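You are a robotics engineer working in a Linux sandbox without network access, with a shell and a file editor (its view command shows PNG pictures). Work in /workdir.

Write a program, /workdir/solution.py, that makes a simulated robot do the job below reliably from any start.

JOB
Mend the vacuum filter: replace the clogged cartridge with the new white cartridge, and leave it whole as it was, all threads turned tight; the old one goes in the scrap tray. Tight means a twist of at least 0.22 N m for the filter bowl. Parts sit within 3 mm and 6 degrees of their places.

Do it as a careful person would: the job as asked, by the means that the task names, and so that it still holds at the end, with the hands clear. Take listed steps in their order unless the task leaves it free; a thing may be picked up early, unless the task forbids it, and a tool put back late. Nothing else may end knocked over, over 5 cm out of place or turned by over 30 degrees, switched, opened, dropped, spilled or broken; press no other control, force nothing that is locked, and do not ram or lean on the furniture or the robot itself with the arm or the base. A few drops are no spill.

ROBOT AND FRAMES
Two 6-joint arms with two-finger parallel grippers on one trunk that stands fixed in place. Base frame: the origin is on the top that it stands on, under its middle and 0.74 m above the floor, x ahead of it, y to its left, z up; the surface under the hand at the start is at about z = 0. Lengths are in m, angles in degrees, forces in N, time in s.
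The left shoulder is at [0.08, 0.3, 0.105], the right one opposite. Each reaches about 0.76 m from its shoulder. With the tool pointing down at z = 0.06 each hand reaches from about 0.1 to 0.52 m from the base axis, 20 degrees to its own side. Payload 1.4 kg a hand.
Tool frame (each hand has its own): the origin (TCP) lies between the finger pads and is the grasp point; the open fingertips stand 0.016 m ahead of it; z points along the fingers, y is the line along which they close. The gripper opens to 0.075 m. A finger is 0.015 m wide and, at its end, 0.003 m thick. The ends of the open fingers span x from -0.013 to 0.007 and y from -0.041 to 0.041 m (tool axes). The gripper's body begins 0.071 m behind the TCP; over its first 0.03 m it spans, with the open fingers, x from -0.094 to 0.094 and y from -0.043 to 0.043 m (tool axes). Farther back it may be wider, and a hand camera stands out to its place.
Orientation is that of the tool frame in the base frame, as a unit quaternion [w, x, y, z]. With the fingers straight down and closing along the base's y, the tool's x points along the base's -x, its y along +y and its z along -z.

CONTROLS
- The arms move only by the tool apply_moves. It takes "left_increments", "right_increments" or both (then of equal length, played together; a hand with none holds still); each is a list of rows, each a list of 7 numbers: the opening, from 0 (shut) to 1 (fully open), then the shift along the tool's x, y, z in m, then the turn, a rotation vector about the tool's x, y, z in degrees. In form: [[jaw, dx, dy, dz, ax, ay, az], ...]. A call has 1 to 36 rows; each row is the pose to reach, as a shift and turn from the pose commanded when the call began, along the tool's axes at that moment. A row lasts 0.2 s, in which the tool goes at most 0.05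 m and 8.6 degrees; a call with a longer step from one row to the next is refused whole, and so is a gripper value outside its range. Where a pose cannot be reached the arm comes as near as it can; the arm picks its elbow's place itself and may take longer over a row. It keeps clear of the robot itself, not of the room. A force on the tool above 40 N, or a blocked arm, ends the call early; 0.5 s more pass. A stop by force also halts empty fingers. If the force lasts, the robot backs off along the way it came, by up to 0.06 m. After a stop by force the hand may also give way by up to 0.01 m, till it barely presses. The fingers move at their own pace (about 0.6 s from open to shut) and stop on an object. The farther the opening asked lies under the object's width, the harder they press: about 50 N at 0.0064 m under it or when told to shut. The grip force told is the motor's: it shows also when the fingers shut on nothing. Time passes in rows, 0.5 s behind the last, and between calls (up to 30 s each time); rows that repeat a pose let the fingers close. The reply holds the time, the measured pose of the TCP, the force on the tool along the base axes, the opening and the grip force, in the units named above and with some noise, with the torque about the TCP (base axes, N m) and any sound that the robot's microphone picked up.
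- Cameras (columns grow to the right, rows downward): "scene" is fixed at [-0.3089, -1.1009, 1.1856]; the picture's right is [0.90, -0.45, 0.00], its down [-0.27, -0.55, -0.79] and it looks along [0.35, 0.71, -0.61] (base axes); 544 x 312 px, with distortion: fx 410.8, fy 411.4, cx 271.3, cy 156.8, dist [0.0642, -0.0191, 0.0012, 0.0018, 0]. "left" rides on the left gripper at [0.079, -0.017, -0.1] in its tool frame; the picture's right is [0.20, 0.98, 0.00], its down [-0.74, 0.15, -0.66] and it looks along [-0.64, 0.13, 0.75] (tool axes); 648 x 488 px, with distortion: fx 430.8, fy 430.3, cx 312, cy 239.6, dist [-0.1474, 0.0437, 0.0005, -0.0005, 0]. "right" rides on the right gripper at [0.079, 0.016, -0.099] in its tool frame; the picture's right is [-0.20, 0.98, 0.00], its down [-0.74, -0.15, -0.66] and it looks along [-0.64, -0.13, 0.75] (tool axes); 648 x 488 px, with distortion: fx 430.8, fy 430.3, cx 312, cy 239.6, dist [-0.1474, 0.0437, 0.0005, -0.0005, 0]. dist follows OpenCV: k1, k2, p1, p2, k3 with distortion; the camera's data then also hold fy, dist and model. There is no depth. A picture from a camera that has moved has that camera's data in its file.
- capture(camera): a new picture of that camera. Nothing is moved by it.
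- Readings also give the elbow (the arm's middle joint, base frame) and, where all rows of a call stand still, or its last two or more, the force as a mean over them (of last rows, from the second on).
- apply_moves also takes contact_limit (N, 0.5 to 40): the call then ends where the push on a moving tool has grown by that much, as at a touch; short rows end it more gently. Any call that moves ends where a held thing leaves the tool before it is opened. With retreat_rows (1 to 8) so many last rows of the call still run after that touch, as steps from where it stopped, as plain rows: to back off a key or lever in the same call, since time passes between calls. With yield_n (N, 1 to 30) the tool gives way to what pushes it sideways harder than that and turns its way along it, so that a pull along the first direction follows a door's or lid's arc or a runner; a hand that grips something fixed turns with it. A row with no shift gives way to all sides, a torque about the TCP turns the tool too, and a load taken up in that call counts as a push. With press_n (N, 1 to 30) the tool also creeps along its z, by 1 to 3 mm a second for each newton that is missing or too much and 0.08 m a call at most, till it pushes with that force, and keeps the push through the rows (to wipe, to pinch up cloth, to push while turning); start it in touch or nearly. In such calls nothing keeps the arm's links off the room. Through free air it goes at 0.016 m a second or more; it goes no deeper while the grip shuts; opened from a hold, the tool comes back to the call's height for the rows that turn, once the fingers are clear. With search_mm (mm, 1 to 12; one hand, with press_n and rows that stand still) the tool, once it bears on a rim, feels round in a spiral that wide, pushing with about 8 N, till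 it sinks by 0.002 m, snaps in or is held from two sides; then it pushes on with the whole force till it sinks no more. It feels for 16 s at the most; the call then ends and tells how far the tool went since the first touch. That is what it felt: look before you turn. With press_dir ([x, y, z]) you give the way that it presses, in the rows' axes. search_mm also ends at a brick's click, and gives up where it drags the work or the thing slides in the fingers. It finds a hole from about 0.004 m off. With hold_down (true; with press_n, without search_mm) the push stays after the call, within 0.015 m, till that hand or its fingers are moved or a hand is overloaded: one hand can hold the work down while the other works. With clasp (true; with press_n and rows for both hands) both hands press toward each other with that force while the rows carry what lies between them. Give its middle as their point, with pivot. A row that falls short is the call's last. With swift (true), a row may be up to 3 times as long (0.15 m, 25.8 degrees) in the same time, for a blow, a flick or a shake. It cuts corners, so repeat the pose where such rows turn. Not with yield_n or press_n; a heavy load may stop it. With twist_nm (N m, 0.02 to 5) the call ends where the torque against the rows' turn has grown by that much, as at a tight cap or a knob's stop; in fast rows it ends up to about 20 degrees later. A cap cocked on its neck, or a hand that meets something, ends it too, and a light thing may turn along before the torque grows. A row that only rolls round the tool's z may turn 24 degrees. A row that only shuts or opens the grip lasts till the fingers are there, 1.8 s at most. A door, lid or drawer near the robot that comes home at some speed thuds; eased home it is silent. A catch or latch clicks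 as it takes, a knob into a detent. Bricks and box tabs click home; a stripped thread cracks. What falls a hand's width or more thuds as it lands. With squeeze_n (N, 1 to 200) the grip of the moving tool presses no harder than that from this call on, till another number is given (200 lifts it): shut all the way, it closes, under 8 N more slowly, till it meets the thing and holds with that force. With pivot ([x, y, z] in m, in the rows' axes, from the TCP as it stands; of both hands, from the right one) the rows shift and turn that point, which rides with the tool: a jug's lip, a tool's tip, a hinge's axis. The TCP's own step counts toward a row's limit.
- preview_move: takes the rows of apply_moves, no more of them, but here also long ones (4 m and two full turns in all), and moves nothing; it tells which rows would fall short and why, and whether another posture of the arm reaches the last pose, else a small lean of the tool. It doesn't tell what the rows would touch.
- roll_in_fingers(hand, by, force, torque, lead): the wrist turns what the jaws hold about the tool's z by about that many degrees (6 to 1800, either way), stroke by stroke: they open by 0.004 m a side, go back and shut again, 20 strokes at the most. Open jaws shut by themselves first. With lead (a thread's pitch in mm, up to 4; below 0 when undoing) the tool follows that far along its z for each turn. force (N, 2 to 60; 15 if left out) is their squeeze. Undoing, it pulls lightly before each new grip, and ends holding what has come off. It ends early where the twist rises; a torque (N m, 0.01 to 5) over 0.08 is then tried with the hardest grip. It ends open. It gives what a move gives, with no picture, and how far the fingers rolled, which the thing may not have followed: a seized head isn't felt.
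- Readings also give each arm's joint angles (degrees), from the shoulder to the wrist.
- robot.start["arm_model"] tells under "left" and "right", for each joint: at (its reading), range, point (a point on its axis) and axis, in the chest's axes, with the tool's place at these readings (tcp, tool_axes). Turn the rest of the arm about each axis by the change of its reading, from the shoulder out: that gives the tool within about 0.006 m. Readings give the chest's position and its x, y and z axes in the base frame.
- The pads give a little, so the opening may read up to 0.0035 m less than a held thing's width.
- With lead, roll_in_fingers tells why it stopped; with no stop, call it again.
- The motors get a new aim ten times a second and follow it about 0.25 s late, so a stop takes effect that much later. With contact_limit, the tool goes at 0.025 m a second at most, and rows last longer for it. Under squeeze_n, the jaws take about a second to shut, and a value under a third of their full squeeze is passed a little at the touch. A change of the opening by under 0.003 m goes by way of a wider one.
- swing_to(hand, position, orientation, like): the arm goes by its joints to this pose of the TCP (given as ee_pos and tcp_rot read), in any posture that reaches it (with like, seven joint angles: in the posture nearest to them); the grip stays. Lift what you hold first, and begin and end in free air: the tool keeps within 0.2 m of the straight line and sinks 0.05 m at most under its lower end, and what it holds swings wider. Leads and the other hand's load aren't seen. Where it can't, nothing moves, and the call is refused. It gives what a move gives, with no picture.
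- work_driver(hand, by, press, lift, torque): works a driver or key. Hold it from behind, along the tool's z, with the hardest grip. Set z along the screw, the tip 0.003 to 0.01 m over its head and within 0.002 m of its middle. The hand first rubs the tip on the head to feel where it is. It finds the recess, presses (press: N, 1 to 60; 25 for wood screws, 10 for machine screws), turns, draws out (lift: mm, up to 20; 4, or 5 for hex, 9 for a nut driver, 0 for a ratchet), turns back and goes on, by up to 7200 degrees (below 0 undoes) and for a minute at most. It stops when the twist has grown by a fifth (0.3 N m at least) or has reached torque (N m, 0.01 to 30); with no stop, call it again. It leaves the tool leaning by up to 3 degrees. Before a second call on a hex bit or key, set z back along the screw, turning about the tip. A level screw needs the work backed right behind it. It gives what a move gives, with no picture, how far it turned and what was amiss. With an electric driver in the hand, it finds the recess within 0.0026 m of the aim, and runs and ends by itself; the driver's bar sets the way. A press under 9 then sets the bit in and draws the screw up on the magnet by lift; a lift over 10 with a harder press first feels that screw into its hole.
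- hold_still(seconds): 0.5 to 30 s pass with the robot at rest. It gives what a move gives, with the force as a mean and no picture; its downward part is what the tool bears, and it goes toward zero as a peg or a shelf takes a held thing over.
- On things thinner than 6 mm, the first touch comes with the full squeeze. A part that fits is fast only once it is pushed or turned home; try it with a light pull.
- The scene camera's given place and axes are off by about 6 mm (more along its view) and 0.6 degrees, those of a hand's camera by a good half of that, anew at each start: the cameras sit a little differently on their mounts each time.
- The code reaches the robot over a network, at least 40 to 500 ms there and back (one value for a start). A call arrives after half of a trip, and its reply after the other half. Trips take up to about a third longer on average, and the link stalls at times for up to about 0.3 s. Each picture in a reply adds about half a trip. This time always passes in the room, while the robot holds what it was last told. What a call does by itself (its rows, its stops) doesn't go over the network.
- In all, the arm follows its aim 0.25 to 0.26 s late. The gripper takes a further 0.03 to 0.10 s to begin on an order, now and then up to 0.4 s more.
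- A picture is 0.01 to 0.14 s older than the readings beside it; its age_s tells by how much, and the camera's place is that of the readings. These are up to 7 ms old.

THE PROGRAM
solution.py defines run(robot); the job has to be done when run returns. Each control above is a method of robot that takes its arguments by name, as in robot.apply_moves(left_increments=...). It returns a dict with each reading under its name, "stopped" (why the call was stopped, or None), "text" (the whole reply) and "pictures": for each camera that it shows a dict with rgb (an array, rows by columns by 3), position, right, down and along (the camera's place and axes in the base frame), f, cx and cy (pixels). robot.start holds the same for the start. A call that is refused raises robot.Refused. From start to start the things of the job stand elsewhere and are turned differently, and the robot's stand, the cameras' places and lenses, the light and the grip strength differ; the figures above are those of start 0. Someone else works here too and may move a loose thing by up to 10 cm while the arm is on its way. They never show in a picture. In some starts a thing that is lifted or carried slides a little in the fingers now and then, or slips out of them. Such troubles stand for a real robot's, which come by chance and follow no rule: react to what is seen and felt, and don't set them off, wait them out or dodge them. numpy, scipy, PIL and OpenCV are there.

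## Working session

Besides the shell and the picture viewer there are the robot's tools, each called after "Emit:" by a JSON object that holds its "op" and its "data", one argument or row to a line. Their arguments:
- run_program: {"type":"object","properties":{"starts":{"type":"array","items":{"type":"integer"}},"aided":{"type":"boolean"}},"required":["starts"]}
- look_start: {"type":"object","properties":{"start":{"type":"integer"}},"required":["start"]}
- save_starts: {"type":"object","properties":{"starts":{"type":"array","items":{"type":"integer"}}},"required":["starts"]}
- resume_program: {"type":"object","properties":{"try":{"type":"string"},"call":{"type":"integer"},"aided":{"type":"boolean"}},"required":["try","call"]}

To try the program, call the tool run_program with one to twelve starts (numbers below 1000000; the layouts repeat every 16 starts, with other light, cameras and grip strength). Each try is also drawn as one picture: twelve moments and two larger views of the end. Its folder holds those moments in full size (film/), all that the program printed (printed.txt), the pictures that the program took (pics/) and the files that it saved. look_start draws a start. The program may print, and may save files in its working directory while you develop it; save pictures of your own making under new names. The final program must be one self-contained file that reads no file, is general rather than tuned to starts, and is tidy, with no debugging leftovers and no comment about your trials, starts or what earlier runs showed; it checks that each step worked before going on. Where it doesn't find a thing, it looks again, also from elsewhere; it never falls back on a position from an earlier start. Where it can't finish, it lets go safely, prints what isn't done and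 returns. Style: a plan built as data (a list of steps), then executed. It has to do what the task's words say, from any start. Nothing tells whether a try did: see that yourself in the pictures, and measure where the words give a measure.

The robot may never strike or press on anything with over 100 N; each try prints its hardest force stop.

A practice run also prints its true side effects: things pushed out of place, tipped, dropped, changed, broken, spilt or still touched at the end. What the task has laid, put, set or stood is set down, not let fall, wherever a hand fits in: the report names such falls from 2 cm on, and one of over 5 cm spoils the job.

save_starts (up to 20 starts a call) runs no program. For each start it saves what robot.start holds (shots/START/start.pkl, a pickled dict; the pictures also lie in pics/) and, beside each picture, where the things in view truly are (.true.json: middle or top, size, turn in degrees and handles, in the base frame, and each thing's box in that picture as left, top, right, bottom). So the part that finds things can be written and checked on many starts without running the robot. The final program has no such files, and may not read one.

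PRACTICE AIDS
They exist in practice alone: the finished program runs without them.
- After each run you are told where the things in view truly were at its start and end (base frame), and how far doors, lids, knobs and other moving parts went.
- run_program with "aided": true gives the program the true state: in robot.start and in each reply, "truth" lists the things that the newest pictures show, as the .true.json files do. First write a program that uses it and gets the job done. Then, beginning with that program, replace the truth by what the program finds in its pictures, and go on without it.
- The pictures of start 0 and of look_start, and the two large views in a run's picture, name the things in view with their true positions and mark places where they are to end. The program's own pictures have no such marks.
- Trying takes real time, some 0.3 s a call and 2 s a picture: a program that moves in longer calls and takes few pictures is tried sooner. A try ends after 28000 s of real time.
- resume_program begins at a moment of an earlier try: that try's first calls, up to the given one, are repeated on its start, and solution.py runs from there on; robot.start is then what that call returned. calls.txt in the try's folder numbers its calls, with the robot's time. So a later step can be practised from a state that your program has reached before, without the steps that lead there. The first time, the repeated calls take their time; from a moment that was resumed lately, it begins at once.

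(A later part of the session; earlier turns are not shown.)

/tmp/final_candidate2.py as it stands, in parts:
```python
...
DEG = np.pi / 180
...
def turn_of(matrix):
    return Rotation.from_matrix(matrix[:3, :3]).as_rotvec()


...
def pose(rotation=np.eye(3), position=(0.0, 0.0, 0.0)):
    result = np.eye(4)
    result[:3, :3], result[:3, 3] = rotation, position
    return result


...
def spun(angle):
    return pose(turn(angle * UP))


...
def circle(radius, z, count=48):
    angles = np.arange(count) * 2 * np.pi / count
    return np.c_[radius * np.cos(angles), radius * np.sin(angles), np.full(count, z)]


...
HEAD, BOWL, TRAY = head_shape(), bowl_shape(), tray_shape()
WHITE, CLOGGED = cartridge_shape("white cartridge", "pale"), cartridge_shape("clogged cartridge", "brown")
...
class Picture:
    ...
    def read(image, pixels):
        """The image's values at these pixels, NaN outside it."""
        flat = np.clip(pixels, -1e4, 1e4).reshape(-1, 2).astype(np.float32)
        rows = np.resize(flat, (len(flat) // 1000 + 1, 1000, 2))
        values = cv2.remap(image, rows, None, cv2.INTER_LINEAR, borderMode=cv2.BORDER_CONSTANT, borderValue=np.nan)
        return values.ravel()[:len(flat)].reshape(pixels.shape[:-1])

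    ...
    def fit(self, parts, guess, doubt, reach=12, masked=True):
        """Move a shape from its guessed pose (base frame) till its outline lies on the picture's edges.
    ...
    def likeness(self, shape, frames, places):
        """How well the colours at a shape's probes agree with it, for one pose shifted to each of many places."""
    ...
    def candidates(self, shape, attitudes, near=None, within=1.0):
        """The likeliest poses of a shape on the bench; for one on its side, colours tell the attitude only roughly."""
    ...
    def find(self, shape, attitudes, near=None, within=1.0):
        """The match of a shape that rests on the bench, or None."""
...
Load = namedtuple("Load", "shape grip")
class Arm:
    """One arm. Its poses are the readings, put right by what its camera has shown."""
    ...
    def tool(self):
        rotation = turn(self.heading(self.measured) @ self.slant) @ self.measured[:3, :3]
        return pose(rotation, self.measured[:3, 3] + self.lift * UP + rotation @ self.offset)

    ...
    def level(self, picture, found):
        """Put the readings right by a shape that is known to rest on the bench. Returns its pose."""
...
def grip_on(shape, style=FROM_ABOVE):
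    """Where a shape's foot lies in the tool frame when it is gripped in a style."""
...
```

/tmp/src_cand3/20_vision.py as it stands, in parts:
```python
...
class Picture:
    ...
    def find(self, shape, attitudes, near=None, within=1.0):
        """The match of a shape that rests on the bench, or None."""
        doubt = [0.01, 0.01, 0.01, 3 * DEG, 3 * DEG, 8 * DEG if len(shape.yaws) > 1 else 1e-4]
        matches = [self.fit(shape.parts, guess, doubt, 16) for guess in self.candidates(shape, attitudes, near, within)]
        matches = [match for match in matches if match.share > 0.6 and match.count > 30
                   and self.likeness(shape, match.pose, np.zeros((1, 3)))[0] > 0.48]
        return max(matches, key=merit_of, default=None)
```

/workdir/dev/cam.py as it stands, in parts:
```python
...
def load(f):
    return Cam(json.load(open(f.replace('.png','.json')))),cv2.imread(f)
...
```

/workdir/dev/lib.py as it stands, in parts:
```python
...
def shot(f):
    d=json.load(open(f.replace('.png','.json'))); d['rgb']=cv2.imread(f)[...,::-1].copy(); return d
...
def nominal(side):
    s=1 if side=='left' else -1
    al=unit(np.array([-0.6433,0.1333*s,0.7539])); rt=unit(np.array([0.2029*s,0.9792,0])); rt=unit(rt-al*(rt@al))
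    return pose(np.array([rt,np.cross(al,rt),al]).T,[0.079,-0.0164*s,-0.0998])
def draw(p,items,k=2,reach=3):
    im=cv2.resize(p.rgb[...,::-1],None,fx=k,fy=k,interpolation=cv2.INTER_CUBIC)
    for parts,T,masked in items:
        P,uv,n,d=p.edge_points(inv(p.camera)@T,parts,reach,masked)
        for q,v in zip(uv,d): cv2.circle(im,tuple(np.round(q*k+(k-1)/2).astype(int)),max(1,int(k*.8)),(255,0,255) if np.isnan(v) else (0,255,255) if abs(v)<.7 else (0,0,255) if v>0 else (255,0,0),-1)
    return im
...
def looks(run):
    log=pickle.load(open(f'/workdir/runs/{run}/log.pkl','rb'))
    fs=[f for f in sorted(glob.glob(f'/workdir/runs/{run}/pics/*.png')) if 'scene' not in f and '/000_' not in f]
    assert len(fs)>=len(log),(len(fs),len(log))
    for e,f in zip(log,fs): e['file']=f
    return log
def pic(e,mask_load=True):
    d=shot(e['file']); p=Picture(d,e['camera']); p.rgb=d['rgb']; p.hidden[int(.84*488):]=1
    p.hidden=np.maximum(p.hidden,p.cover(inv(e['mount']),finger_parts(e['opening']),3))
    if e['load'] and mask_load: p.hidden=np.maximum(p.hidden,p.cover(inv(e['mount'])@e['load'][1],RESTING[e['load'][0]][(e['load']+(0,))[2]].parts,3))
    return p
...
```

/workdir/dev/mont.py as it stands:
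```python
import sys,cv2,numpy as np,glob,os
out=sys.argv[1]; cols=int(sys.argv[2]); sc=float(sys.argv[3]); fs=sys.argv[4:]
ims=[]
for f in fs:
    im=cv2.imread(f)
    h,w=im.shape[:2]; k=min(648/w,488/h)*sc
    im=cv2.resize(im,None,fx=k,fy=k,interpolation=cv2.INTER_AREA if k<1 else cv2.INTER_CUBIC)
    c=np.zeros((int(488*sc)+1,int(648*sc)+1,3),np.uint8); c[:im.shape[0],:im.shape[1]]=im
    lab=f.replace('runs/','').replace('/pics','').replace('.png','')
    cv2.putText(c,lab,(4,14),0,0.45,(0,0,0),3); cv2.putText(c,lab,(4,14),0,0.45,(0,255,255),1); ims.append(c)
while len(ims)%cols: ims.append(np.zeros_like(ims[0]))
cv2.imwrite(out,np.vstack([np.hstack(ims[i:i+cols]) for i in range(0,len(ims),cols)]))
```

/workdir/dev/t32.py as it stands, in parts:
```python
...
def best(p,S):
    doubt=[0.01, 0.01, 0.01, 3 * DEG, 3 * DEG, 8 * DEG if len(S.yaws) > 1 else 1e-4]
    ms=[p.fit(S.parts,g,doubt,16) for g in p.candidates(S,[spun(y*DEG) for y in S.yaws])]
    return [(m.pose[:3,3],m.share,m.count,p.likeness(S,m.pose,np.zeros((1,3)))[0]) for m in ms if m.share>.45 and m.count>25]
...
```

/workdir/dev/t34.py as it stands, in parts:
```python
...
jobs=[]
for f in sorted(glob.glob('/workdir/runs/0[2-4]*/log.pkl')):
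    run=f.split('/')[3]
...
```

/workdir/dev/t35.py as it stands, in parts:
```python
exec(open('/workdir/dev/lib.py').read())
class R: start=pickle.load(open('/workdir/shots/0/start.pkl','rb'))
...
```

Emit:
{"op": "run_program", "data": {
  "starts": [1600,33217,48002,71203,96004,112005,144006,160007,208008,240009,272010,336011]
}}

```text
start 1600: the program ran to its end; ended at 407 s after 219 calls; force stops 0; side effects: none; picture: runs/049_start1600/film.png
truly, at the start (base frame, m): white cartridge middle [0.2, 0.012, 0.024], turned -123.0 degrees; filter bowl middle [0.32, 0.1, 0.074], turned -90.0 degrees; clogged cartridge middle [0.32, 0.1, 0.076], turned -90.0 degrees; scrap tray top [0.263, 0.241, 0.004], turned -85.0 degrees; red cap middle [0.31, 0.395, 0.008], turned -180.0 degrees; scrap tray middle [0.263, 0.241, 0.018], turned -85.0 degrees; blue plug middle [0.37, 0.454, 0.008], turned -90.0 degrees; suction cup pack middle [0.18, -0.26, 0.018], turned -80.0 degrees; leaflet middle [0.58, 0.092, 0.133], turned -86.0 degrees; blue plug middle [0.37, 0.542, 0.008], turned -90.0 degrees; blue lead middle [0.254, 0.498, 0.003]; black plug middle [0.37, 0.59, 0.008], turned -90.0 degrees; black lead middle [0.254, 0.634, 0.003]; black plug middle [0.37, 0.678, 0.008], turned -90.0 degrees
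truly, at the end (base frame, m): white cartridge middle [0.32, 0.1, 0.076], turned -84.0 degrees; filter bowl middle [0.32, 0.1, 0.074], turned -53.0 degrees; clogged cartridge middle [0.263, 0.242, 0.028], turned -65.0 degrees; scrap tray top [0.263, 0.241, 0.004], turned -85.0 degrees; scrap tray middle [0.263, 0.241, 0.018], turned -85.0 degrees; suction cup pack middle [0.18, -0.26, 0.018], turned -80.0 degrees; red cap middle [0.31, 0.395, 0.008], turned -180.0 degrees; leaflet middle [0.58, 0.092, 0.133], turned -86.0 degrees; blue plug middle [0.37, 0.454, 0.008], turned -90.0 degrees; blue lead middle [0.254, 0.498, 0.003]; blue plug middle [0.37, 0.542, 0.008], turned -90.0 degrees
fit the white cartridge: the white cartridge is no longer where it was
The filter is mended.

start 33217: the program ran to its end; ended at 448 s after 210 calls; force stops 0; side effects: none; picture: runs/049_start33217/film.png
truly, at the start (base frame, m): white cartridge middle [0.28, 0.079, 0.024], turned 154.0 degrees; filter bowl middle [0.32, 0.2, 0.074], turned -90.0 degrees; clogged cartridge middle [0.32, 0.2, 0.076], turned -90.0 degrees; scrap tray top [0.311, 0.401, 0.004], turned -74.0 degrees; scrap tray middle [0.311, 0.401, 0.018], turned -74.0 degrees; leaflet middle [0.567, 0.195, 0.133], turned -95.0 degrees; blue lead middle [0.254, 0.598, 0.003]
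truly, at the end (base frame, m): white cartridge middle [0.32, 0.2, 0.076], turned 139.0 degrees; filter bowl middle [0.32, 0.2, 0.074], turned -29.0 degrees; clogged cartridge middle [0.31, 0.401, 0.028], turned -45.0 degrees; scrap tray top [0.311, 0.401, 0.004], turned -74.0 degrees; scrap tray middle [0.311, 0.401, 0.018], turned -74.0 degrees; leaflet middle [0.567, 0.195, 0.133], turned -95.0 degrees; red cap middle [0.31, 0.495, 0.008], turned -180.0 degrees; blue plug middle [0.37, 0.554, 0.008], turned -90.0 degrees; blue lead middle [0.254, 0.598, 0.003]
The filter is mended.

start 48002: the program ran to its end; ended at 491 s after 216 calls; force stops 0; side effects: none; picture: runs/049_start48002/film.png
truly, at the start (base frame, m): white cartridge middle [0.269, 0.031, 0.024], turned -62.0 degrees; filter bowl middle [0.27, 0.2, 0.074], turned -90.0 degrees; clogged cartridge middle [0.27, 0.2, 0.076], turned -90.0 degrees; scrap tray top [0.258, 0.361, 0.004], turned -96.0 degrees; scrap tray middle [0.258, 0.361, 0.018], turned -96.0 degrees; leaflet middle [0.452, 0.208, 0.133], turned -94.0 degrees; red cap middle [0.26, 0.495, 0.008], turned -180.0 degrees; blue plug middle [0.32, 0.554, 0.008], turned -90.0 degrees; blue lead middle [0.204, 0.598, 0.003]; blue plug middle [0.32, 0.642, 0.008], turned -90.0 degrees; black plug middle [0.32, 0.69, 0.008], turned -90.0 degrees
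truly, at the end (base frame, m): white cartridge middle [0.27, 0.2, 0.076], turned -14.0 degrees; filter bowl middle [0.27, 0.2, 0.074], turned -104.0 degrees; clogged cartridge middle [0.256, 0.36, 0.028], turned -47.0 degrees; scrap tray top [0.258, 0.361, 0.004], turned -96.0 degrees; scrap tray middle [0.258, 0.361, 0.018], turned -96.0 degrees; leaflet middle [0.452, 0.208, 0.133], turned -94.0 degrees; red cap middle [0.26, 0.495, 0.008], turned -180.0 degrees; blue plug middle [0.32, 0.554, 0.008], turned -90.0 degrees; blue lead middle [0.204, 0.598, 0.003]
The filter is mended.

start 71203: the program ran to its end; ended at 405 s after 209 calls; force stops 0; side effects: none; picture: runs/049_start71203/film.png
truly, at the start (base frame, m): white cartridge middle [0.308, 0.053, 0.024], turned -168.0 degrees; filter bowl middle [0.32, 0.2, 0.074], turned -90.0 degrees; clogged cartridge middle [0.32, 0.2, 0.076], turned -90.0 degrees; leaflet middle [0.584, 0.296, 0.133], turned -94.0 degrees; scrap tray middle [0.26, 0.352, 0.018], turned -111.0 degrees; red cap middle [0.31, 0.495, 0.008], turned -180.0 degrees; suction cup pack middle [0.18, -0.16, 0.018], turned -80.0 degrees; blue plug middle [0.37, 0.554, 0.008], turned -90.0 degrees; blue lead middle [0.254, 0.598, 0.003]; blue plug middle [0.37, 0.642, 0.008], turned -90.0 degrees; black plug middle [0.37, 0.69, 0.008], turned -90.0 degrees; fitting pack middle [0.21, -0.675, 0.014], turned -95.0 degrees
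truly, at the end (base frame, m): white cartridge middle [0.32, 0.2, 0.076], turned 176.0 degrees; filter bowl middle [0.32, 0.2, 0.074], turned -123.0 degrees; clogged cartridge middle [0.259, 0.351, 0.028], turned -56.0 degrees; scrap tray top [0.26, 0.352, 0.004], turned -111.0 degrees; scrap tray middle [0.26, 0.352, 0.018], turned -111.0 degrees; suction cup pack middle [0.18, -0.16, 0.018], turned -80.0 degrees; leaflet middle [0.584, 0.296, 0.133], turned -94.0 degrees; red cap middle [0.31, 0.495, 0.008], turned -180.0 degrees; blue plug middle [0.37, 0.554, 0.008], turned -90.0 degrees; blue lead middle [0.254, 0.598, 0.003]; fitting pack middle [0.21, -0.675, 0.014], turned -95.0 degrees
The filter is mended.

start 96004: the program ran to its end; ended at 432 s after 217 calls; force stops 0; side effects: none; picture: runs/049_start96004/film.png
truly, at the start (base frame, m): white cartridge middle [0.393, 0.065, 0.024], turned -118.0 degrees; filter bowl middle [0.32, 0.1, 0.074], turned -90.0 degrees; clogged cartridge middle [0.32, 0.1, 0.076], turned -90.0 degrees; scrap tray top [0.321, 0.272, 0.004], turned -102.0 degrees; scrap tray middle [0.321, 0.272, 0.018], turned -102.0 degrees; red cap middle [0.31, 0.395, 0.008], turned -180.0 degrees; blue plug middle [0.37, 0.454, 0.008], turned -90.0 degrees; leaflet middle [0.561, 0.133, 0.133], turned -84.0 degrees; suction cup pack middle [0.18, -0.26, 0.018], turned -80.0 degrees; blue plug middle [0.37, 0.542, 0.008], turned -90.0 degrees; blue lead middle [0.254, 0.498, 0.003]; black plug middle [0.37, 0.59, 0.008], turned -90.0 degrees; black lead middle [0.254, 0.634, 0.003]; black plug middle [0.37, 0.678, 0.008], turned -90.0 degrees
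truly, at the end (base frame, m): white cartridge middle [0.32, 0.1, 0.076], turned 120.0 degrees; filter bowl middle [0.32, 0.1, 0.074], turned -94.0 degrees; clogged cartridge middle [0.321, 0.272, 0.028], turned -57.0 degrees; scrap tray top [0.321, 0.272, 0.004], turned -102.0 degrees; scrap tray middle [0.321, 0.272, 0.018], turned -102.0 degrees; suction cup pack middle [0.18, -0.26, 0.018], turned -80.0 degrees; leaflet middle [0.561, 0.133, 0.133], turned -84.0 degrees; red cap middle [0.31, 0.395, 0.008], turned -180.0 degrees; blue plug middle [0.37, 0.454, 0.008], turned -90.0 degrees; blue lead middle [0.254, 0.498, 0.003]
The filter is mended.

start 112005: the program ran to its end; ended at 533 s after 235 calls; force stops 0; side effects: none; picture: runs/049_start112005/film.png
truly, at the start (base frame, m): white cartridge middle [0.219, 0.221, 0.024], turned 0.0 degrees; filter bowl middle [0.32, 0.15, 0.074], turned -90.0 degrees; clogged cartridge middle [0.32, 0.15, 0.076], turned -90.0 degrees; scrap tray top [0.309, 0.321, 0.004], turned -88.0 degrees; scrap tray middle [0.309, 0.321, 0.018], turned -88.0 degrees; red cap middle [0.31, 0.445, 0.008], turned -180.0 degrees; blue plug middle [0.37, 0.504, 0.008], turned -90.0 degrees; leaflet middle [0.581, 0.137, 0.133], turned -94.0 degrees; blue lead middle [0.254, 0.548, 0.003]; black lead middle [0.254, 0.684, 0.003]
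truly, at the end (base frame, m): white cartridge middle [0.32, 0.15, 0.076], turned -48.0 degrees; filter bowl middle [0.32, 0.15, 0.074], turned -91.0 degrees; clogged cartridge middle [0.308, 0.321, 0.028], turned -52.0 degrees; scrap tray top [0.309, 0.321, 0.004], turned -88.0 degrees; scrap tray middle [0.309, 0.321, 0.018], turned -88.0 degrees; leaflet middle [0.581, 0.137, 0.133], turned -94.0 degrees; red cap middle [0.31, 0.445, 0.008], turned -180.0 degrees; blue plug middle [0.37, 0.504, 0.008], turned -90.0 degrees; blue lead middle [0.254, 0.548, 0.003]
fit the white cartridge: the white cartridge is no longer where it was
The filter is mended.

start 144006: the program ran to its end; ended at 483 s after 218 calls; force stops 0; side effects: none; picture: runs/049_start144006/film.png
truly, at the start (base frame, m): white cartridge middle [0.426, 0.01, 0.024], turned 121.0 degrees; filter bowl middle [0.32, 0.2, 0.074], turned -90.0 degrees; clogged cartridge middle [0.32, 0.2, 0.076], turned -90.0 degrees; scrap tray middle [0.266, 0.339, 0.018], turned -100.0 degrees; leaflet middle [0.593, 0.27, 0.133], turned -92.0 degrees; red cap middle [0.31, 0.495, 0.008], turned -180.0 degrees; suction cup pack middle [0.18, -0.16, 0.018], turned -80.0 degrees; blue plug middle [0.37, 0.554, 0.008], turned -90.0 degrees; blue lead middle [0.254, 0.598, 0.003]; blue plug middle [0.37, 0.642, 0.008], turned -90.0 degrees; black plug middle [0.37, 0.69, 0.008], turned -90.0 degrees; fitting pack middle [0.21, -0.675, 0.014], turned -95.0 degrees; label feeder middle [0.396, -0.735, 0.038], turned -90.0 degrees
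truly, at the end (base frame, m): white cartridge middle [0.32, 0.2, 0.076], turned 18.0 degrees; filter bowl middle [0.32, 0.2, 0.074], turned 0.0 degrees; clogged cartridge middle [0.265, 0.339, 0.028], turned -58.0 degrees; scrap tray top [0.266, 0.339, 0.004], turned -100.0 degrees; scrap tray middle [0.266, 0.339, 0.018], turned -100.0 degrees; suction cup pack middle [0.18, -0.16, 0.018], turned -80.0 degrees; red cap middle [0.31, 0.495, 0.008], turned -180.0 degrees; leaflet middle [0.593, 0.27, 0.133], turned -92.0 degrees; blue plug middle [0.37, 0.554, 0.008], turned -90.0 degrees; blue lead middle [0.254, 0.598, 0.003]; fitting pack middle [0.21, -0.675, 0.014], turned -95.0 degrees; label feeder middle [0.396, -0.735, 0.038], turned -90.0 degrees
The filter is mended.

start 160007: the program ran to its end; ended at 464 s after 226 calls; force stops 0; side effects: none; picture: runs/049_start160007/film.png
truly, at the start (base frame, m): white cartridge middle [0.131, -0.069, 0.024], turned 1.0 degrees; filter bowl middle [0.32, 0.1, 0.074], turned -90.0 degrees; clogged cartridge middle [0.32, 0.1, 0.076], turned -90.0 degrees; scrap tray top [0.258, 0.231, 0.004], turned -116.0 degrees; red cap middle [0.31, 0.395, 0.008], turned -180.0 degrees; scrap tray middle [0.258, 0.231, 0.018], turned -116.0 degrees; blue plug middle [0.37, 0.454, 0.008], turned -90.0 degrees; suction cup pack middle [0.18, -0.26, 0.018], turned -80.0 degrees; leaflet middle [0.601, 0.132, 0.133], turned -93.0 degrees; blue plug middle [0.37, 0.542, 0.008], turned -90.0 degrees; blue lead middle [0.254, 0.498, 0.003]; black lead middle [0.254, 0.634, 0.003]
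truly, at the end (base frame, m): white cartridge middle [0.32, 0.1, 0.076], turned 143.0 degrees; filter bowl middle [0.32, 0.1, 0.074], turned 163.0 degrees; clogged cartridge middle [0.257, 0.232, 0.028], turned -67.0 degrees; scrap tray top [0.258, 0.231, 0.004], turned -116.0 degrees; scrap tray middle [0.258, 0.231, 0.018], turned -116.0 degrees; suction cup pack middle [0.18, -0.26, 0.018], turned -80.0 degrees; leaflet middle [0.601, 0.132, 0.133], turned -93.0 degrees; red cap middle [0.31, 0.395, 0.008], turned -180.0 degrees; blue plug middle [0.37, 0.454, 0.008], turned -90.0 degrees; blue lead middle [0.254, 0.498, 0.003]
The filter is mended.

start 208008: the program ran to its end; ended at 440 s after 207 calls; force stops 0; side effects: none; picture: runs/049_start208008/film.png
truly, at the start (base frame, m): white cartridge middle [0.327, 0.093, 0.024], turned 43.0 degrees; filter bowl middle [0.32, 0.2, 0.074], turned -90.0 degrees; clogged cartridge middle [0.32, 0.2, 0.076], turned -90.0 degrees; scrap tray top [0.252, 0.375, 0.004], turned -115.0 degrees; leaflet middle [0.536, 0.225, 0.133], turned -89.0 degrees; scrap tray middle [0.252, 0.375, 0.018], turned -115.0 degrees; red cap middle [0.31, 0.495, 0.008], turned -180.0 degrees; blue plug middle [0.37, 0.554, 0.008], turned -90.0 degrees; blue lead middle [0.254, 0.598, 0.003]; blue plug middle [0.37, 0.642, 0.008], turned -90.0 degrees
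truly, at the end (base frame, m): white cartridge middle [0.32, 0.2, 0.076], turned 100.0 degrees; filter bowl middle [0.32, 0.2, 0.074], turned 167.0 degrees; clogged cartridge middle [0.251, 0.373, 0.028], turned -48.0 degrees; scrap tray top [0.252, 0.375, 0.004], turned -115.0 degrees; scrap tray middle [0.252, 0.375, 0.018], turned -115.0 degrees; leaflet middle [0.536, 0.225, 0.133], turned -89.0 degrees; red cap middle [0.31, 0.495, 0.008], turned -180.0 degrees; blue plug middle [0.37, 0.554, 0.008], turned -90.0 degrees; blue lead middle [0.254, 0.598, 0.003]
The filter is mended.

start 240009: the program ran to its end; ended at 476 s after 226 calls; force stops 0; side effects: none; picture: runs/049_start240009/film.png
truly, at the start (base frame, m): white cartridge middle [0.374, 0.172, 0.024], turned 102.0 degrees; filter bowl middle [0.27, 0.15, 0.074], turned -90.0 degrees; clogged cartridge middle [0.27, 0.15, 0.076], turned -90.0 degrees; scrap tray top [0.235, 0.338, 0.004], turned -88.0 degrees; scrap tray middle [0.235, 0.338, 0.018], turned -88.0 degrees; leaflet middle [0.519, 0.118, 0.133], turned -92.0 degrees; red cap middle [0.26, 0.445, 0.008], turned -180.0 degrees; blue plug middle [0.32, 0.504, 0.008], turned -90.0 degrees; suction cup pack middle [0.13, -0.21, 0.018], turned -80.0 degrees; blue plug middle [0.32, 0.592, 0.008], turned -90.0 degrees; blue lead middle [0.204, 0.548, 0.003]
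truly, at the end (base frame, m): white cartridge middle [0.27, 0.15, 0.076], turned 168.0 degrees; filter bowl middle [0.27, 0.15, 0.074], turned 176.0 degrees; clogged cartridge middle [0.235, 0.338, 0.028], turned -34.0 degrees; scrap tray top [0.235, 0.338, 0.004], turned -88.0 degrees; scrap tray middle [0.235, 0.338, 0.018], turned -88.0 degrees; leaflet middle [0.519, 0.118, 0.133], turned -92.0 degrees; suction cup pack middle [0.13, -0.21, 0.018], turned -80.0 degrees; red cap middle [0.26, 0.445, 0.008], turned -180.0 degrees; blue lead middle [0.204, 0.548, 0.003]
set the bowl on its thread: the bowl is no longer where it was
The filter is mended.

start 272010: the program ran to its end; ended at 526 s after 259 calls; force stops 0; side effects: none; picture: runs/049_start272010/film.png
truly, at the start (base frame, m): white cartridge middle [0.344, -0.152, 0.024], turned -100.0 degrees; filter bowl middle [0.32, 0.1, 0.074], turned -90.0 degrees; clogged cartridge middle [0.32, 0.1, 0.076], turned -90.0 degrees; scrap tray top [0.289, 0.266, 0.004], turned -77.0 degrees; scrap tray middle [0.289, 0.266, 0.018], turned -77.0 degrees; red cap middle [0.31, 0.395, 0.008], turned -180.0 degrees; blue plug middle [0.37, 0.454, 0.008], turned -90.0 degrees; leaflet middle [0.522, 0.066, 0.133], turned -96.0 degrees; blue plug middle [0.37, 0.542, 0.008], turned -90.0 degrees; blue lead middle [0.254, 0.498, 0.003]; black plug middle [0.37, 0.59, 0.008], turned -90.0 degrees; black lead middle [0.254, 0.634, 0.003]
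truly, at the end (base frame, m): white cartridge middle [0.32, 0.1, 0.076], turned 156.0 degrees; filter bowl middle [0.32, 0.1, 0.074], turned 127.0 degrees; clogged cartridge middle [0.26, 0.259, 0.028], turned -65.0 degrees; scrap tray top [0.289, 0.266, 0.004], turned -77.0 degrees; scrap tray middle [0.289, 0.266, 0.018], turned -77.0 degrees; leaflet middle [0.522, 0.066, 0.133], turned -96.0 degrees; red cap middle [0.31, 0.395, 0.008], turned -180.0 degrees; blue plug middle [0.37, 0.454, 0.008], turned -90.0 degrees; blue lead middle [0.254, 0.498, 0.003]
The filter is mended.

start 336011: the program ran to its end; ended at 528 s after 255 calls; force stops 0; side effects: none; picture: runs/049_start336011/film.png
truly, at the start (base frame, m): white cartridge middle [0.303, -0.183, 0.024], turned -167.0 degrees; filter bowl middle [0.32, 0.1, 0.074], turned -90.0 degrees; clogged cartridge middle [0.32, 0.1, 0.076], turned -90.0 degrees; scrap tray top [0.374, 0.28, 0.004], turned -108.0 degrees; scrap tray middle [0.374, 0.28, 0.018], turned -108.0 degrees; red cap middle [0.31, 0.395, 0.008], turned -180.0 degrees; blue plug middle [0.37, 0.454, 0.008], turned -90.0 degrees; leaflet middle [0.599, 0.168, 0.133], turned -94.0 degrees; suction cup pack middle [0.18, -0.26, 0.018], turned -80.0 degrees; blue plug middle [0.37, 0.542, 0.008], turned -90.0 degrees; blue lead middle [0.254, 0.498, 0.003]; black plug middle [0.37, 0.59, 0.008], turned -90.0 degrees; black lead middle [0.254, 0.634, 0.003]
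truly, at the end (base frame, m): white cartridge middle [0.32, 0.1, 0.076], turned 165.0 degrees; filter bowl middle [0.32, 0.1, 0.074], turned -39.0 degrees; clogged cartridge middle [0.374, 0.281, 0.028], turned -56.0 degrees; scrap tray top [0.374, 0.28, 0.004], turned -108.0 degrees; scrap tray middle [0.374, 0.28, 0.018], turned -108.0 degrees; red cap middle [0.31, 0.395, 0.008], turned -180.0 degrees; leaflet middle [0.599, 0.168, 0.133], turned -94.0 degrees; blue plug middle [0.37, 0.454, 0.008], turned -90.0 degrees; blue lead middle [0.254, 0.498, 0.003]
The filter is mended.
```

```bash
cd /workdir && ls runs/049_start272010/pics/*.png | xargs -n1 basename | tr '\n' ' '; echo; grep -n capture runs/049_start272010/calls.txt | awk '{print $1,$2}' | tr '\n' ' '; python - <<'E'
import glob,json
for f in sorted(glob.glob('/workdir/runs/049_start272010/pics/*_[lr]*.json')):
    if 'true' in f: continue
    d=json.load(open(f)); print(f.split('/')[-1][:-5],[round(v*1000) for v in d['position']],end=' | ')
E
```

```text
000_left.png 000_right.png 000_scene.png 003_left.png 006_left.png 008_left.png 011_left.png 013_left.png 018_left.png 021_left.png 023_left.png 026_left.png 103_left.png 108_left.png 116_left.png 120_left.png 122_left.png 128_left.png 132_left.png 139_left.png 142_left.png 147_right.png 153_right.png 156_right.png 160_right.png 163_right.png 167_right.png 176_left.png 182_left.png 185_left.png 189_left.png 193_left.png 195_left.png 197_left.png 199_left.png 203_left.png 208_left.png 210_left.png 215_left.png 219_left.png 221_left.png 223_left.png 226_left.png 229_left.png 231_left.png 234_left.png 236_left.png 238_left.png 242_left.png 246_left.png 248_left.png 300_left.png 
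3:3 4.5 5:5 8.9 7:7 11.1 9:9 15.2 11:11 17.7 15:15 22.4 17:17 26.7 19:19 29.4 21:21 33.5 80:80 182.5 84:84 189.9 91:91 202.1 95:95 207.3 97:97 210.9 102:102 220.0 105:105 226.3 112:112 237.2 114:114 243.1 119:119 252.3 124:124 262.2 127:127 267.4 130:130 271.3 133:133 277.0 137:137 284.7 145:145 302.6 150:150 311.5 153:153 316.2 156:156 320.4 160:160 328.1 162:162 330.6 164:164 332.0 166:166 333.5 169:169 337.5 174:174 343.2 176:176 346.3 181:181 354.9 184:184 360.5 186:186 361.7 188:188 362.9 191:191 366.7 194:194 372.0 196:196 374.8 198:198 378.5 200:200 380.5 202:202 383.0 206:206 387.4 210:210 391.7 212:212 396.2 259:259 526.2 000_left [319, 281, 231] | 000_right [319, -282, 230] | 003_left [174, 209, 256] | 006_left [212, 162, 254] | 008_left [176, 209, 258] | 011_left [155, 114, 250] | 013_left [220, 160, 259] | 018_left [252, 138, 241] | 021_left [252, 136, 182] | 023_left [248, 76, 181] | 026_left [306, 179, 180] | 103_left [133, 134, 257] | 108_left [127, 94, 185] | 116_left [222, 161, 256] | 120_left [252, 137, 231] | 122_left [253, 136, 185] | 128_left [170, 270, 258] | 132_left [188, 261, 187] | 139_left [147, 265, 258] | 142_left [227, 12, 231] | 147_right [236, -193, 254] | 153_right [323, -218, 180] | 156_right [323, -232, 128] | 160_right [323, -232, 166] | 163_right [148, -66, 253] | 167_right [220, -79, 184] | 176_left [197, -117, 259] | 182_left [219, -80, 182] | 185_left [220, -73, 134] | 189_left [220, -74, 173] | 193_left [251, 139, 228] | 195_left [252, 138, 212] | 197_left [251, 137, 209] | 199_left [251, 136, 208] | 203_left [250, 136, 184] | 208_left [221, 160, 258] | 210_left [114, 132, 259] | 215_left [94, 21, 203] | 219_left [94, 24, 140] | 221_left [94, 22, 140] | 223_left [92, 23, 140] | 226_left [91, 21, 178] | 229_left [242, 147, 267] | 231_left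 [252, 137, 248] | 234_left [250, 137, 206] | 236_left [251, 136, 198] | 238_left [250, 136, 185] | 242_left [222, 160, 259] | 246_left [253, 137, 242] | 248_left [251, 136, 183] | 300_left [222, 159, 259] | 
```

```bash
cd /workdir && python dev/mont.py /tmp/o.png 2 1.0 runs/049_start272010/pics/{122,128,132,139}_left.png; sed -n 96,113p runs/049_start272010/calls.txt | tr '\n' ';'
```

```text
96 210.8 s apply_moves;97 210.9 s capture;98 213.0 s apply_moves;99 215.7 s apply_moves;100 216.8 s apply_moves;101 219.9 s apply_moves;102 220.0 s capture;103 221.5 s apply_moves;104 226.2 s apply_moves;105 226.3 s capture;106 229.4 s apply_moves;107 231.7 s apply_moves;108 232.8 s apply_moves;109 234.3 s apply_moves;110 236.0 s apply_moves;111 237.1 s apply_moves;112 237.2 s capture;113 242.9 s apply_moves;
```

View /tmp/o.png

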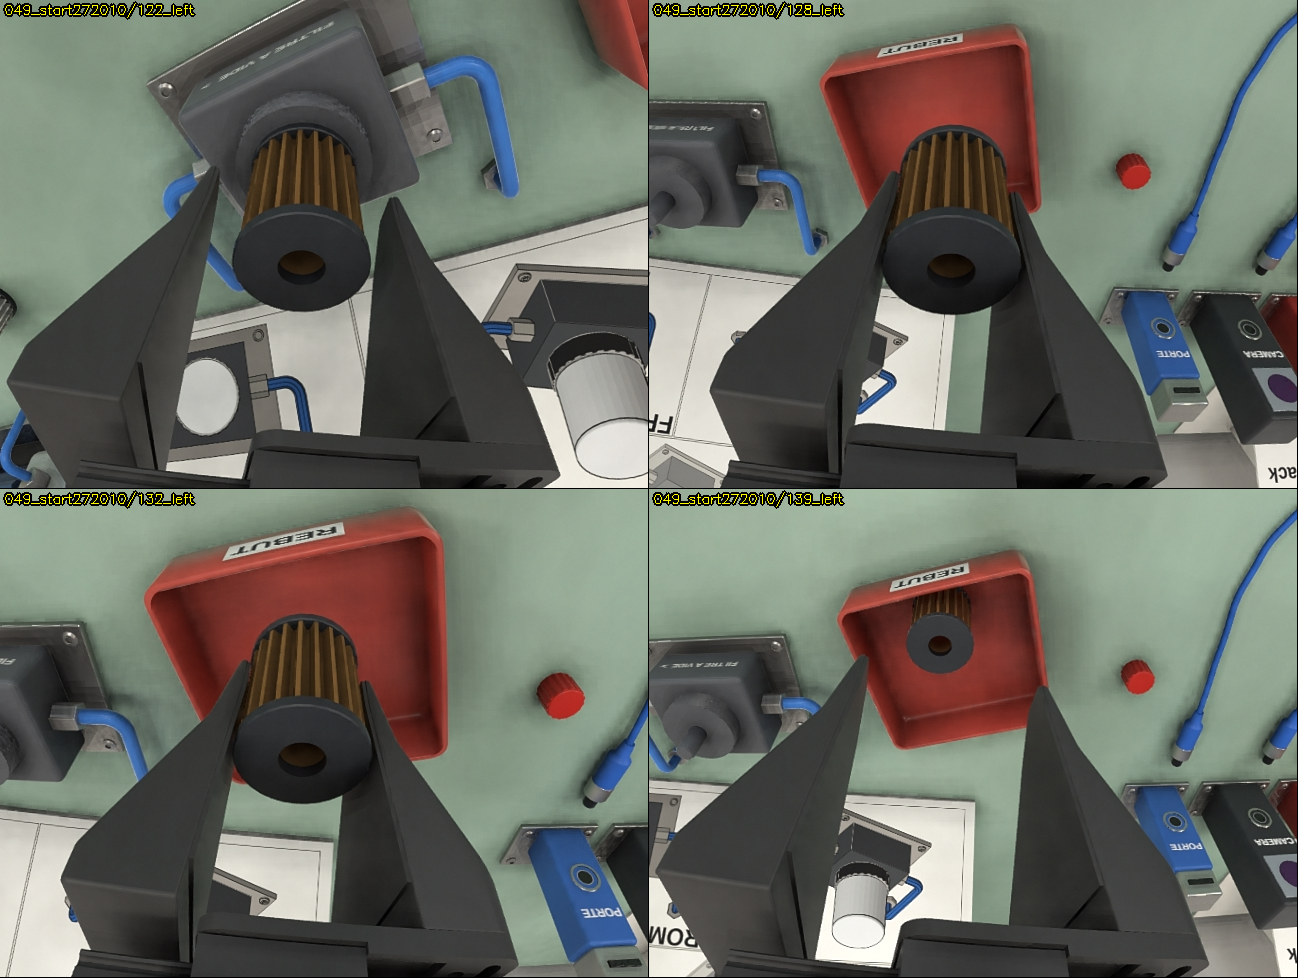

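```bash
cd /workdir && cat > dev/t36.py <<'E'
exec(open('/workdir/dev/lib.py').read())
D='/workdir/runs/049_start272010/pics/'
class R: start=pickle.load(open('/workdir/shots/10/start.pkl','rb'))
class Rob:
    start=dict(R.start)
    def capture(s,camera): return {'pictures':{camera:shot(D+s.f+'_left.png')}}
rob=Rob(); a=Arm(rob,'left',{})
a.given_mount=a.mount=nominal('left')
d0=shot(D+'000_left.png'); 
seen={}
def look(f,opening):
    rob.f=f; a.opening=opening; p=a.look(); p.rgb=shot(D+f+'_left.png')['rgb']; return p
for f in ('003','006','008','011','013'):
    p=look(f,.075); m=p.find(TRAY,[spun(y*DEG) for y in TRAY.yaws]); print(f,m and (m.pose[:3,3]*1000,turn_of(m.pose)/DEG,m[1:]))
p=look('122',.054); h=p.find(HEAD,[spun(y*DEG) for y in HEAD.yaws]); print('head',h and a.level(p,h.pose)[:3,3]*1000,a.slant/DEG,a.lift*1000)
a.load=Load(CLOGGED,grip_on(CLOGGED))
ims=[]
p=look('128',.0345)
for g in p.candidates(TRAY,[spun(y*DEG) for y in TRAY.yaws]):
    m=p.fit(TRAY.parts,g,[0.01, 0.01, 0.01, 3 * DEG, 3 * DEG, 8 * DEG],16); print('128',g[:3,3]*1000,m.pose[:3,3]*1000,turn_of(m.pose)/DEG,m[1:],p.likeness(TRAY,m.pose,np.zeros((1,3))))
m=p.find(TRAY,[spun(y*DEG) for y in TRAY.yaws]); ims.append(draw(p,[(TRAY.parts,m.pose,True)],k=1)); last=m.pose
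p=look('132',.0345); doubt = [0.004, 0.004, 0.003, 1.2 * DEG, 1.2 * DEG, 2 * DEG]
m=p.fit(TRAY.parts,last,doubt,14); print('132',m.pose[:3,3]*1000,turn_of(m.pose)/DEG,m[1:],'tool',a.tool[:3,3]*1000)
ims.append(draw(p,[(TRAY.parts,m.pose,True)],k=1))
r=a.level(p,m.pose); print('level',r[:3,3]*1000,a.slant/DEG,a.lift*1000,a.tool[:3,3]*1000)
cv2.imwrite('/tmp/o.png',np.hstack(ims))
E
python dev/t36.py
```

```text
003 (array([283.8, 268.2,   0.5]), array([ 0. ,  1.2, 13.9]), (1.0, 154))
006 None
008 (array([283.5, 269.8,  -0. ]), array([ 1.3,  2.1, 13.9]), (1.0, 156))
011 None
013 None
head [321.  102.8   0. ] [ 1.  -1.6  0. ] -0.916488691978858
128 [264. 256.   0.] [268.7 262.4  -0.4] [-0.1  0.2 13.9] (0.5967741935483871, 74) [0.7]
128 [276. 284.   0.] [284.3 283.5  -1.7] [-0.3  0.6 13.4] (0.2857142857142857, 40) [0.7]
128 [284. 252.   0.] [290.3 255.9   1.8] [-0.   0.2 14.1] (0.29927007299270075, 41) [0.7]
128 [252. 272.   0.] [261.  260.9   0.2] [ 0.8  0.4 13.8] (0.625, 70) [0.7]
132 [262.4 260.   -0.1] [ 0.9  0.4 13.7] (0.6013986013986014, 86) tool [265.4 261.6  83.9]
level [263.1 258.8   0. ] [ 0.2 -2.2  0. ] -0.8475486359502101 [265.4 261.6  84. ]
```

View /tmp/o.png

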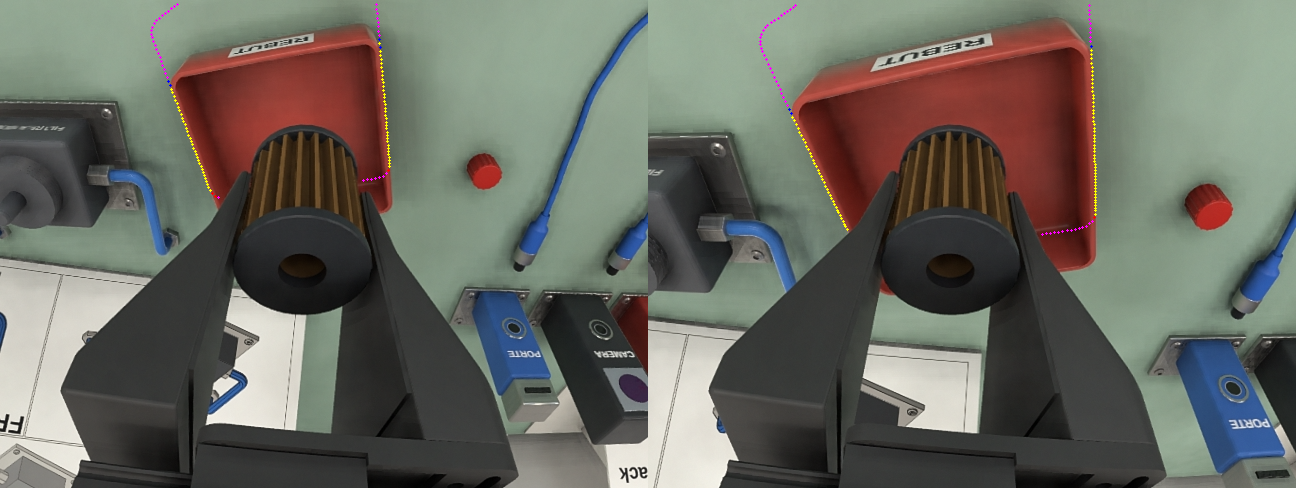

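```bash
cd /workdir && python - <<'E'
def sub(f,a,b):
    s=open(f).read(); assert s.count(a)==1,(f,a,s.count(a)); open(f,'w').write(s.replace(a,b))
sub('src/20_vision.py','''        matches = [match for match in matches if match.share > 0.6 and match.count > 30
''','''        best = max(matches, key=merit_of, default=None)
        # A partial match may have caught only the edges along which it is shifted.
        if best is not None and 0.35 < best.share < 0.85:
            shifts = np.vstack([circle(reach * shape.radius, 0, 8) for reach in (0.17, 0.35)])
            matches += [self.fit(shape.parts, pose(position=shift) @ best.pose, doubt, 16) for shift in shifts]
        matches = [match for match in matches if match.share > 0.6 and match.count > 30
''')
E
python dev/t36.py | tail -3
cat > dev/t37.py <<'E'
exec(open('/workdir/dev/lib.py').read())
cv2.setNumThreads(1)
ns={}
for f in sorted(glob.glob('/tmp/src_cand3/*.py')): exec(open(f).read(),ns)
old_find=ns['Picture'].find
jobs=[]
for f in sorted(glob.glob('/workdir/runs/0[2-4]*/log.pkl')):
    run=f.split('/')[3]
    try: L=looks(run)
    except Exception: continue
    if len(L)>200 or '180006' in run: continue
    for e in L:
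        if 'mount' in e and e.get('load') and e['load'][0].startswith('clog') and e['tool'][2,3]>.14: jobs.append((e,run))
print(len(jobs)); rng=np.random.default_rng(0); S=[]
for e,run in jobs:
    p=pic(e); c0=p.camera.copy()
    for k in range(3):
        p.camera=pose(position=np.r_[rng.uniform(-.002,.002,2),0])@c0
        A=[spun((y+5*k)*DEG) for y in TRAY.yaws]
        a,b=old_find(p,TRAY,A),p.find(TRAY,A); S.append((a.share if a else 0,b.share if b else 0))
        if not a or not b or min(a.share,b.share)<.85: print(run,e['n'],k,a and '%.2f %d'%a[1:],b and '%.2f %d'%b[1:],a and b and round(norm((a.pose-b.pose)[:2,3])*1000))
S=np.array(S); print(len(S),(S>.85).sum(0),(S==0).sum(0))
E
OMP_NUM_THREADS=1 timeout 550 python dev/t37.py | tail -50
```

```text
128 [252. 272.   0.] [261.  260.9   0.2] [ 0.8  0.4 13.8] (0.625, 70) [0.7]
132 [288.2 266.4  -0. ] [ 0.9  0.1 13.9] (0.994535519125683, 182) tool [265.4 261.6  83.9]
level [288.4 265.1   0. ] [ 0.1 -1.9  0. ] -0.9160573422840571 [265.4 261.6  83.9]
023_start1 80 0 None None None
023_start1 80 1 None None None
023_start1 80 2 None None None
023_start1 82 2 None None None
023_start1 84 0 None None None
023_start1 84 1 None None None
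023_start1 84 2 None None None
023_start1 86 0 None None None
023_start1 86 1 None None None
023_start1 86 2 None None None
023_start1 88 0 None None None
023_start1 88 1 None None None
023_start1 88 2 None None None
023_start1 90 0 None None None
023_start1 90 1 None None None
023_start1 90 2 None None None
023_start12 86 0 None None None
023_start12 86 1 None None None
023_start12 86 2 None None None
023_start12 88 0 None None None
023_start12 88 1 None None None
023_start12 88 2 None None None
023_start14 91 1 0.64 84 1.00 137 5
023_start9 84 0 None None None
023_start9 84 1 None None None
023_start9 84 2 None None None
023_start9 86 0 None None None
023_start9 86 1 None None None
023_start9 86 2 None None None
025_start8 82 1 None None None
025_start8 82 2 None None None
025_start8 84 0 None None None
025_start8 84 1 None None None
025_start8 84 2 None None None
025_start9 87 0 None None None
025_start9 87 1 None None None
025_start9 87 2 None None None
025_start9 89 0 None None None
025_start9 89 1 None None None
025_start9 89 2 None None None
039_start200012 86 0 None None None
039_start200012 86 1 None None None
039_start200012 86 2 None 0.97 127 None
039_start200012 88 0 0.73 89 0.89 108 3
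039_start200012 88 1 0.81 99 0.89 109 2
039_start200012 88 2 0.82 100 0.91 108 1
041_start25 87 2 None 1.00 138 None
045_start55 86 1 0.65 72 0.99 129 22
048_start53 98 0 0.80 107 1.00 125 5
228 [144 154] [75 73]
```

```bash
cd /workdir && grep -n "A partial match" src/20_vision.py && python - <<'E'
exec(open('/workdir/dev/lib.py').read())
ims=[]
for r,n in (('023_start1',80),('023_start1',82),('023_start12',86),('023_start9',84),('025_start8',82),('025_start9',87)):
    e=next(e for e in looks(r) if e['n']==n); im=cv2.imread(e['file']); cv2.putText(im,f'{r} {n}',(5,25),0,.8,(0,255,255),2); ims.append(im); print(r,n,e['tool'][:3,3]*1000)
cv2.imwrite('/tmp/o.png',cv2.resize(np.vstack([np.hstack(ims[:3]),np.hstack(ims[3:])]),None,fx=.66,fy=.66,interpolation=cv2.INTER_AREA))
E
```

```text
190:        # A partial match may have caught only the edges along which it is shifted.
023_start1 80 [221.2  32.8 155.5]
023_start1 82 [235.1 333.3 155. ]
023_start12 86 [248.6 183.2 157.2]
023_start9 84 [250.8 178.1 154.6]
025_start8 82 [247.4 182.  154.6]
025_start9 87 [250.9 178.6 155.2]
```

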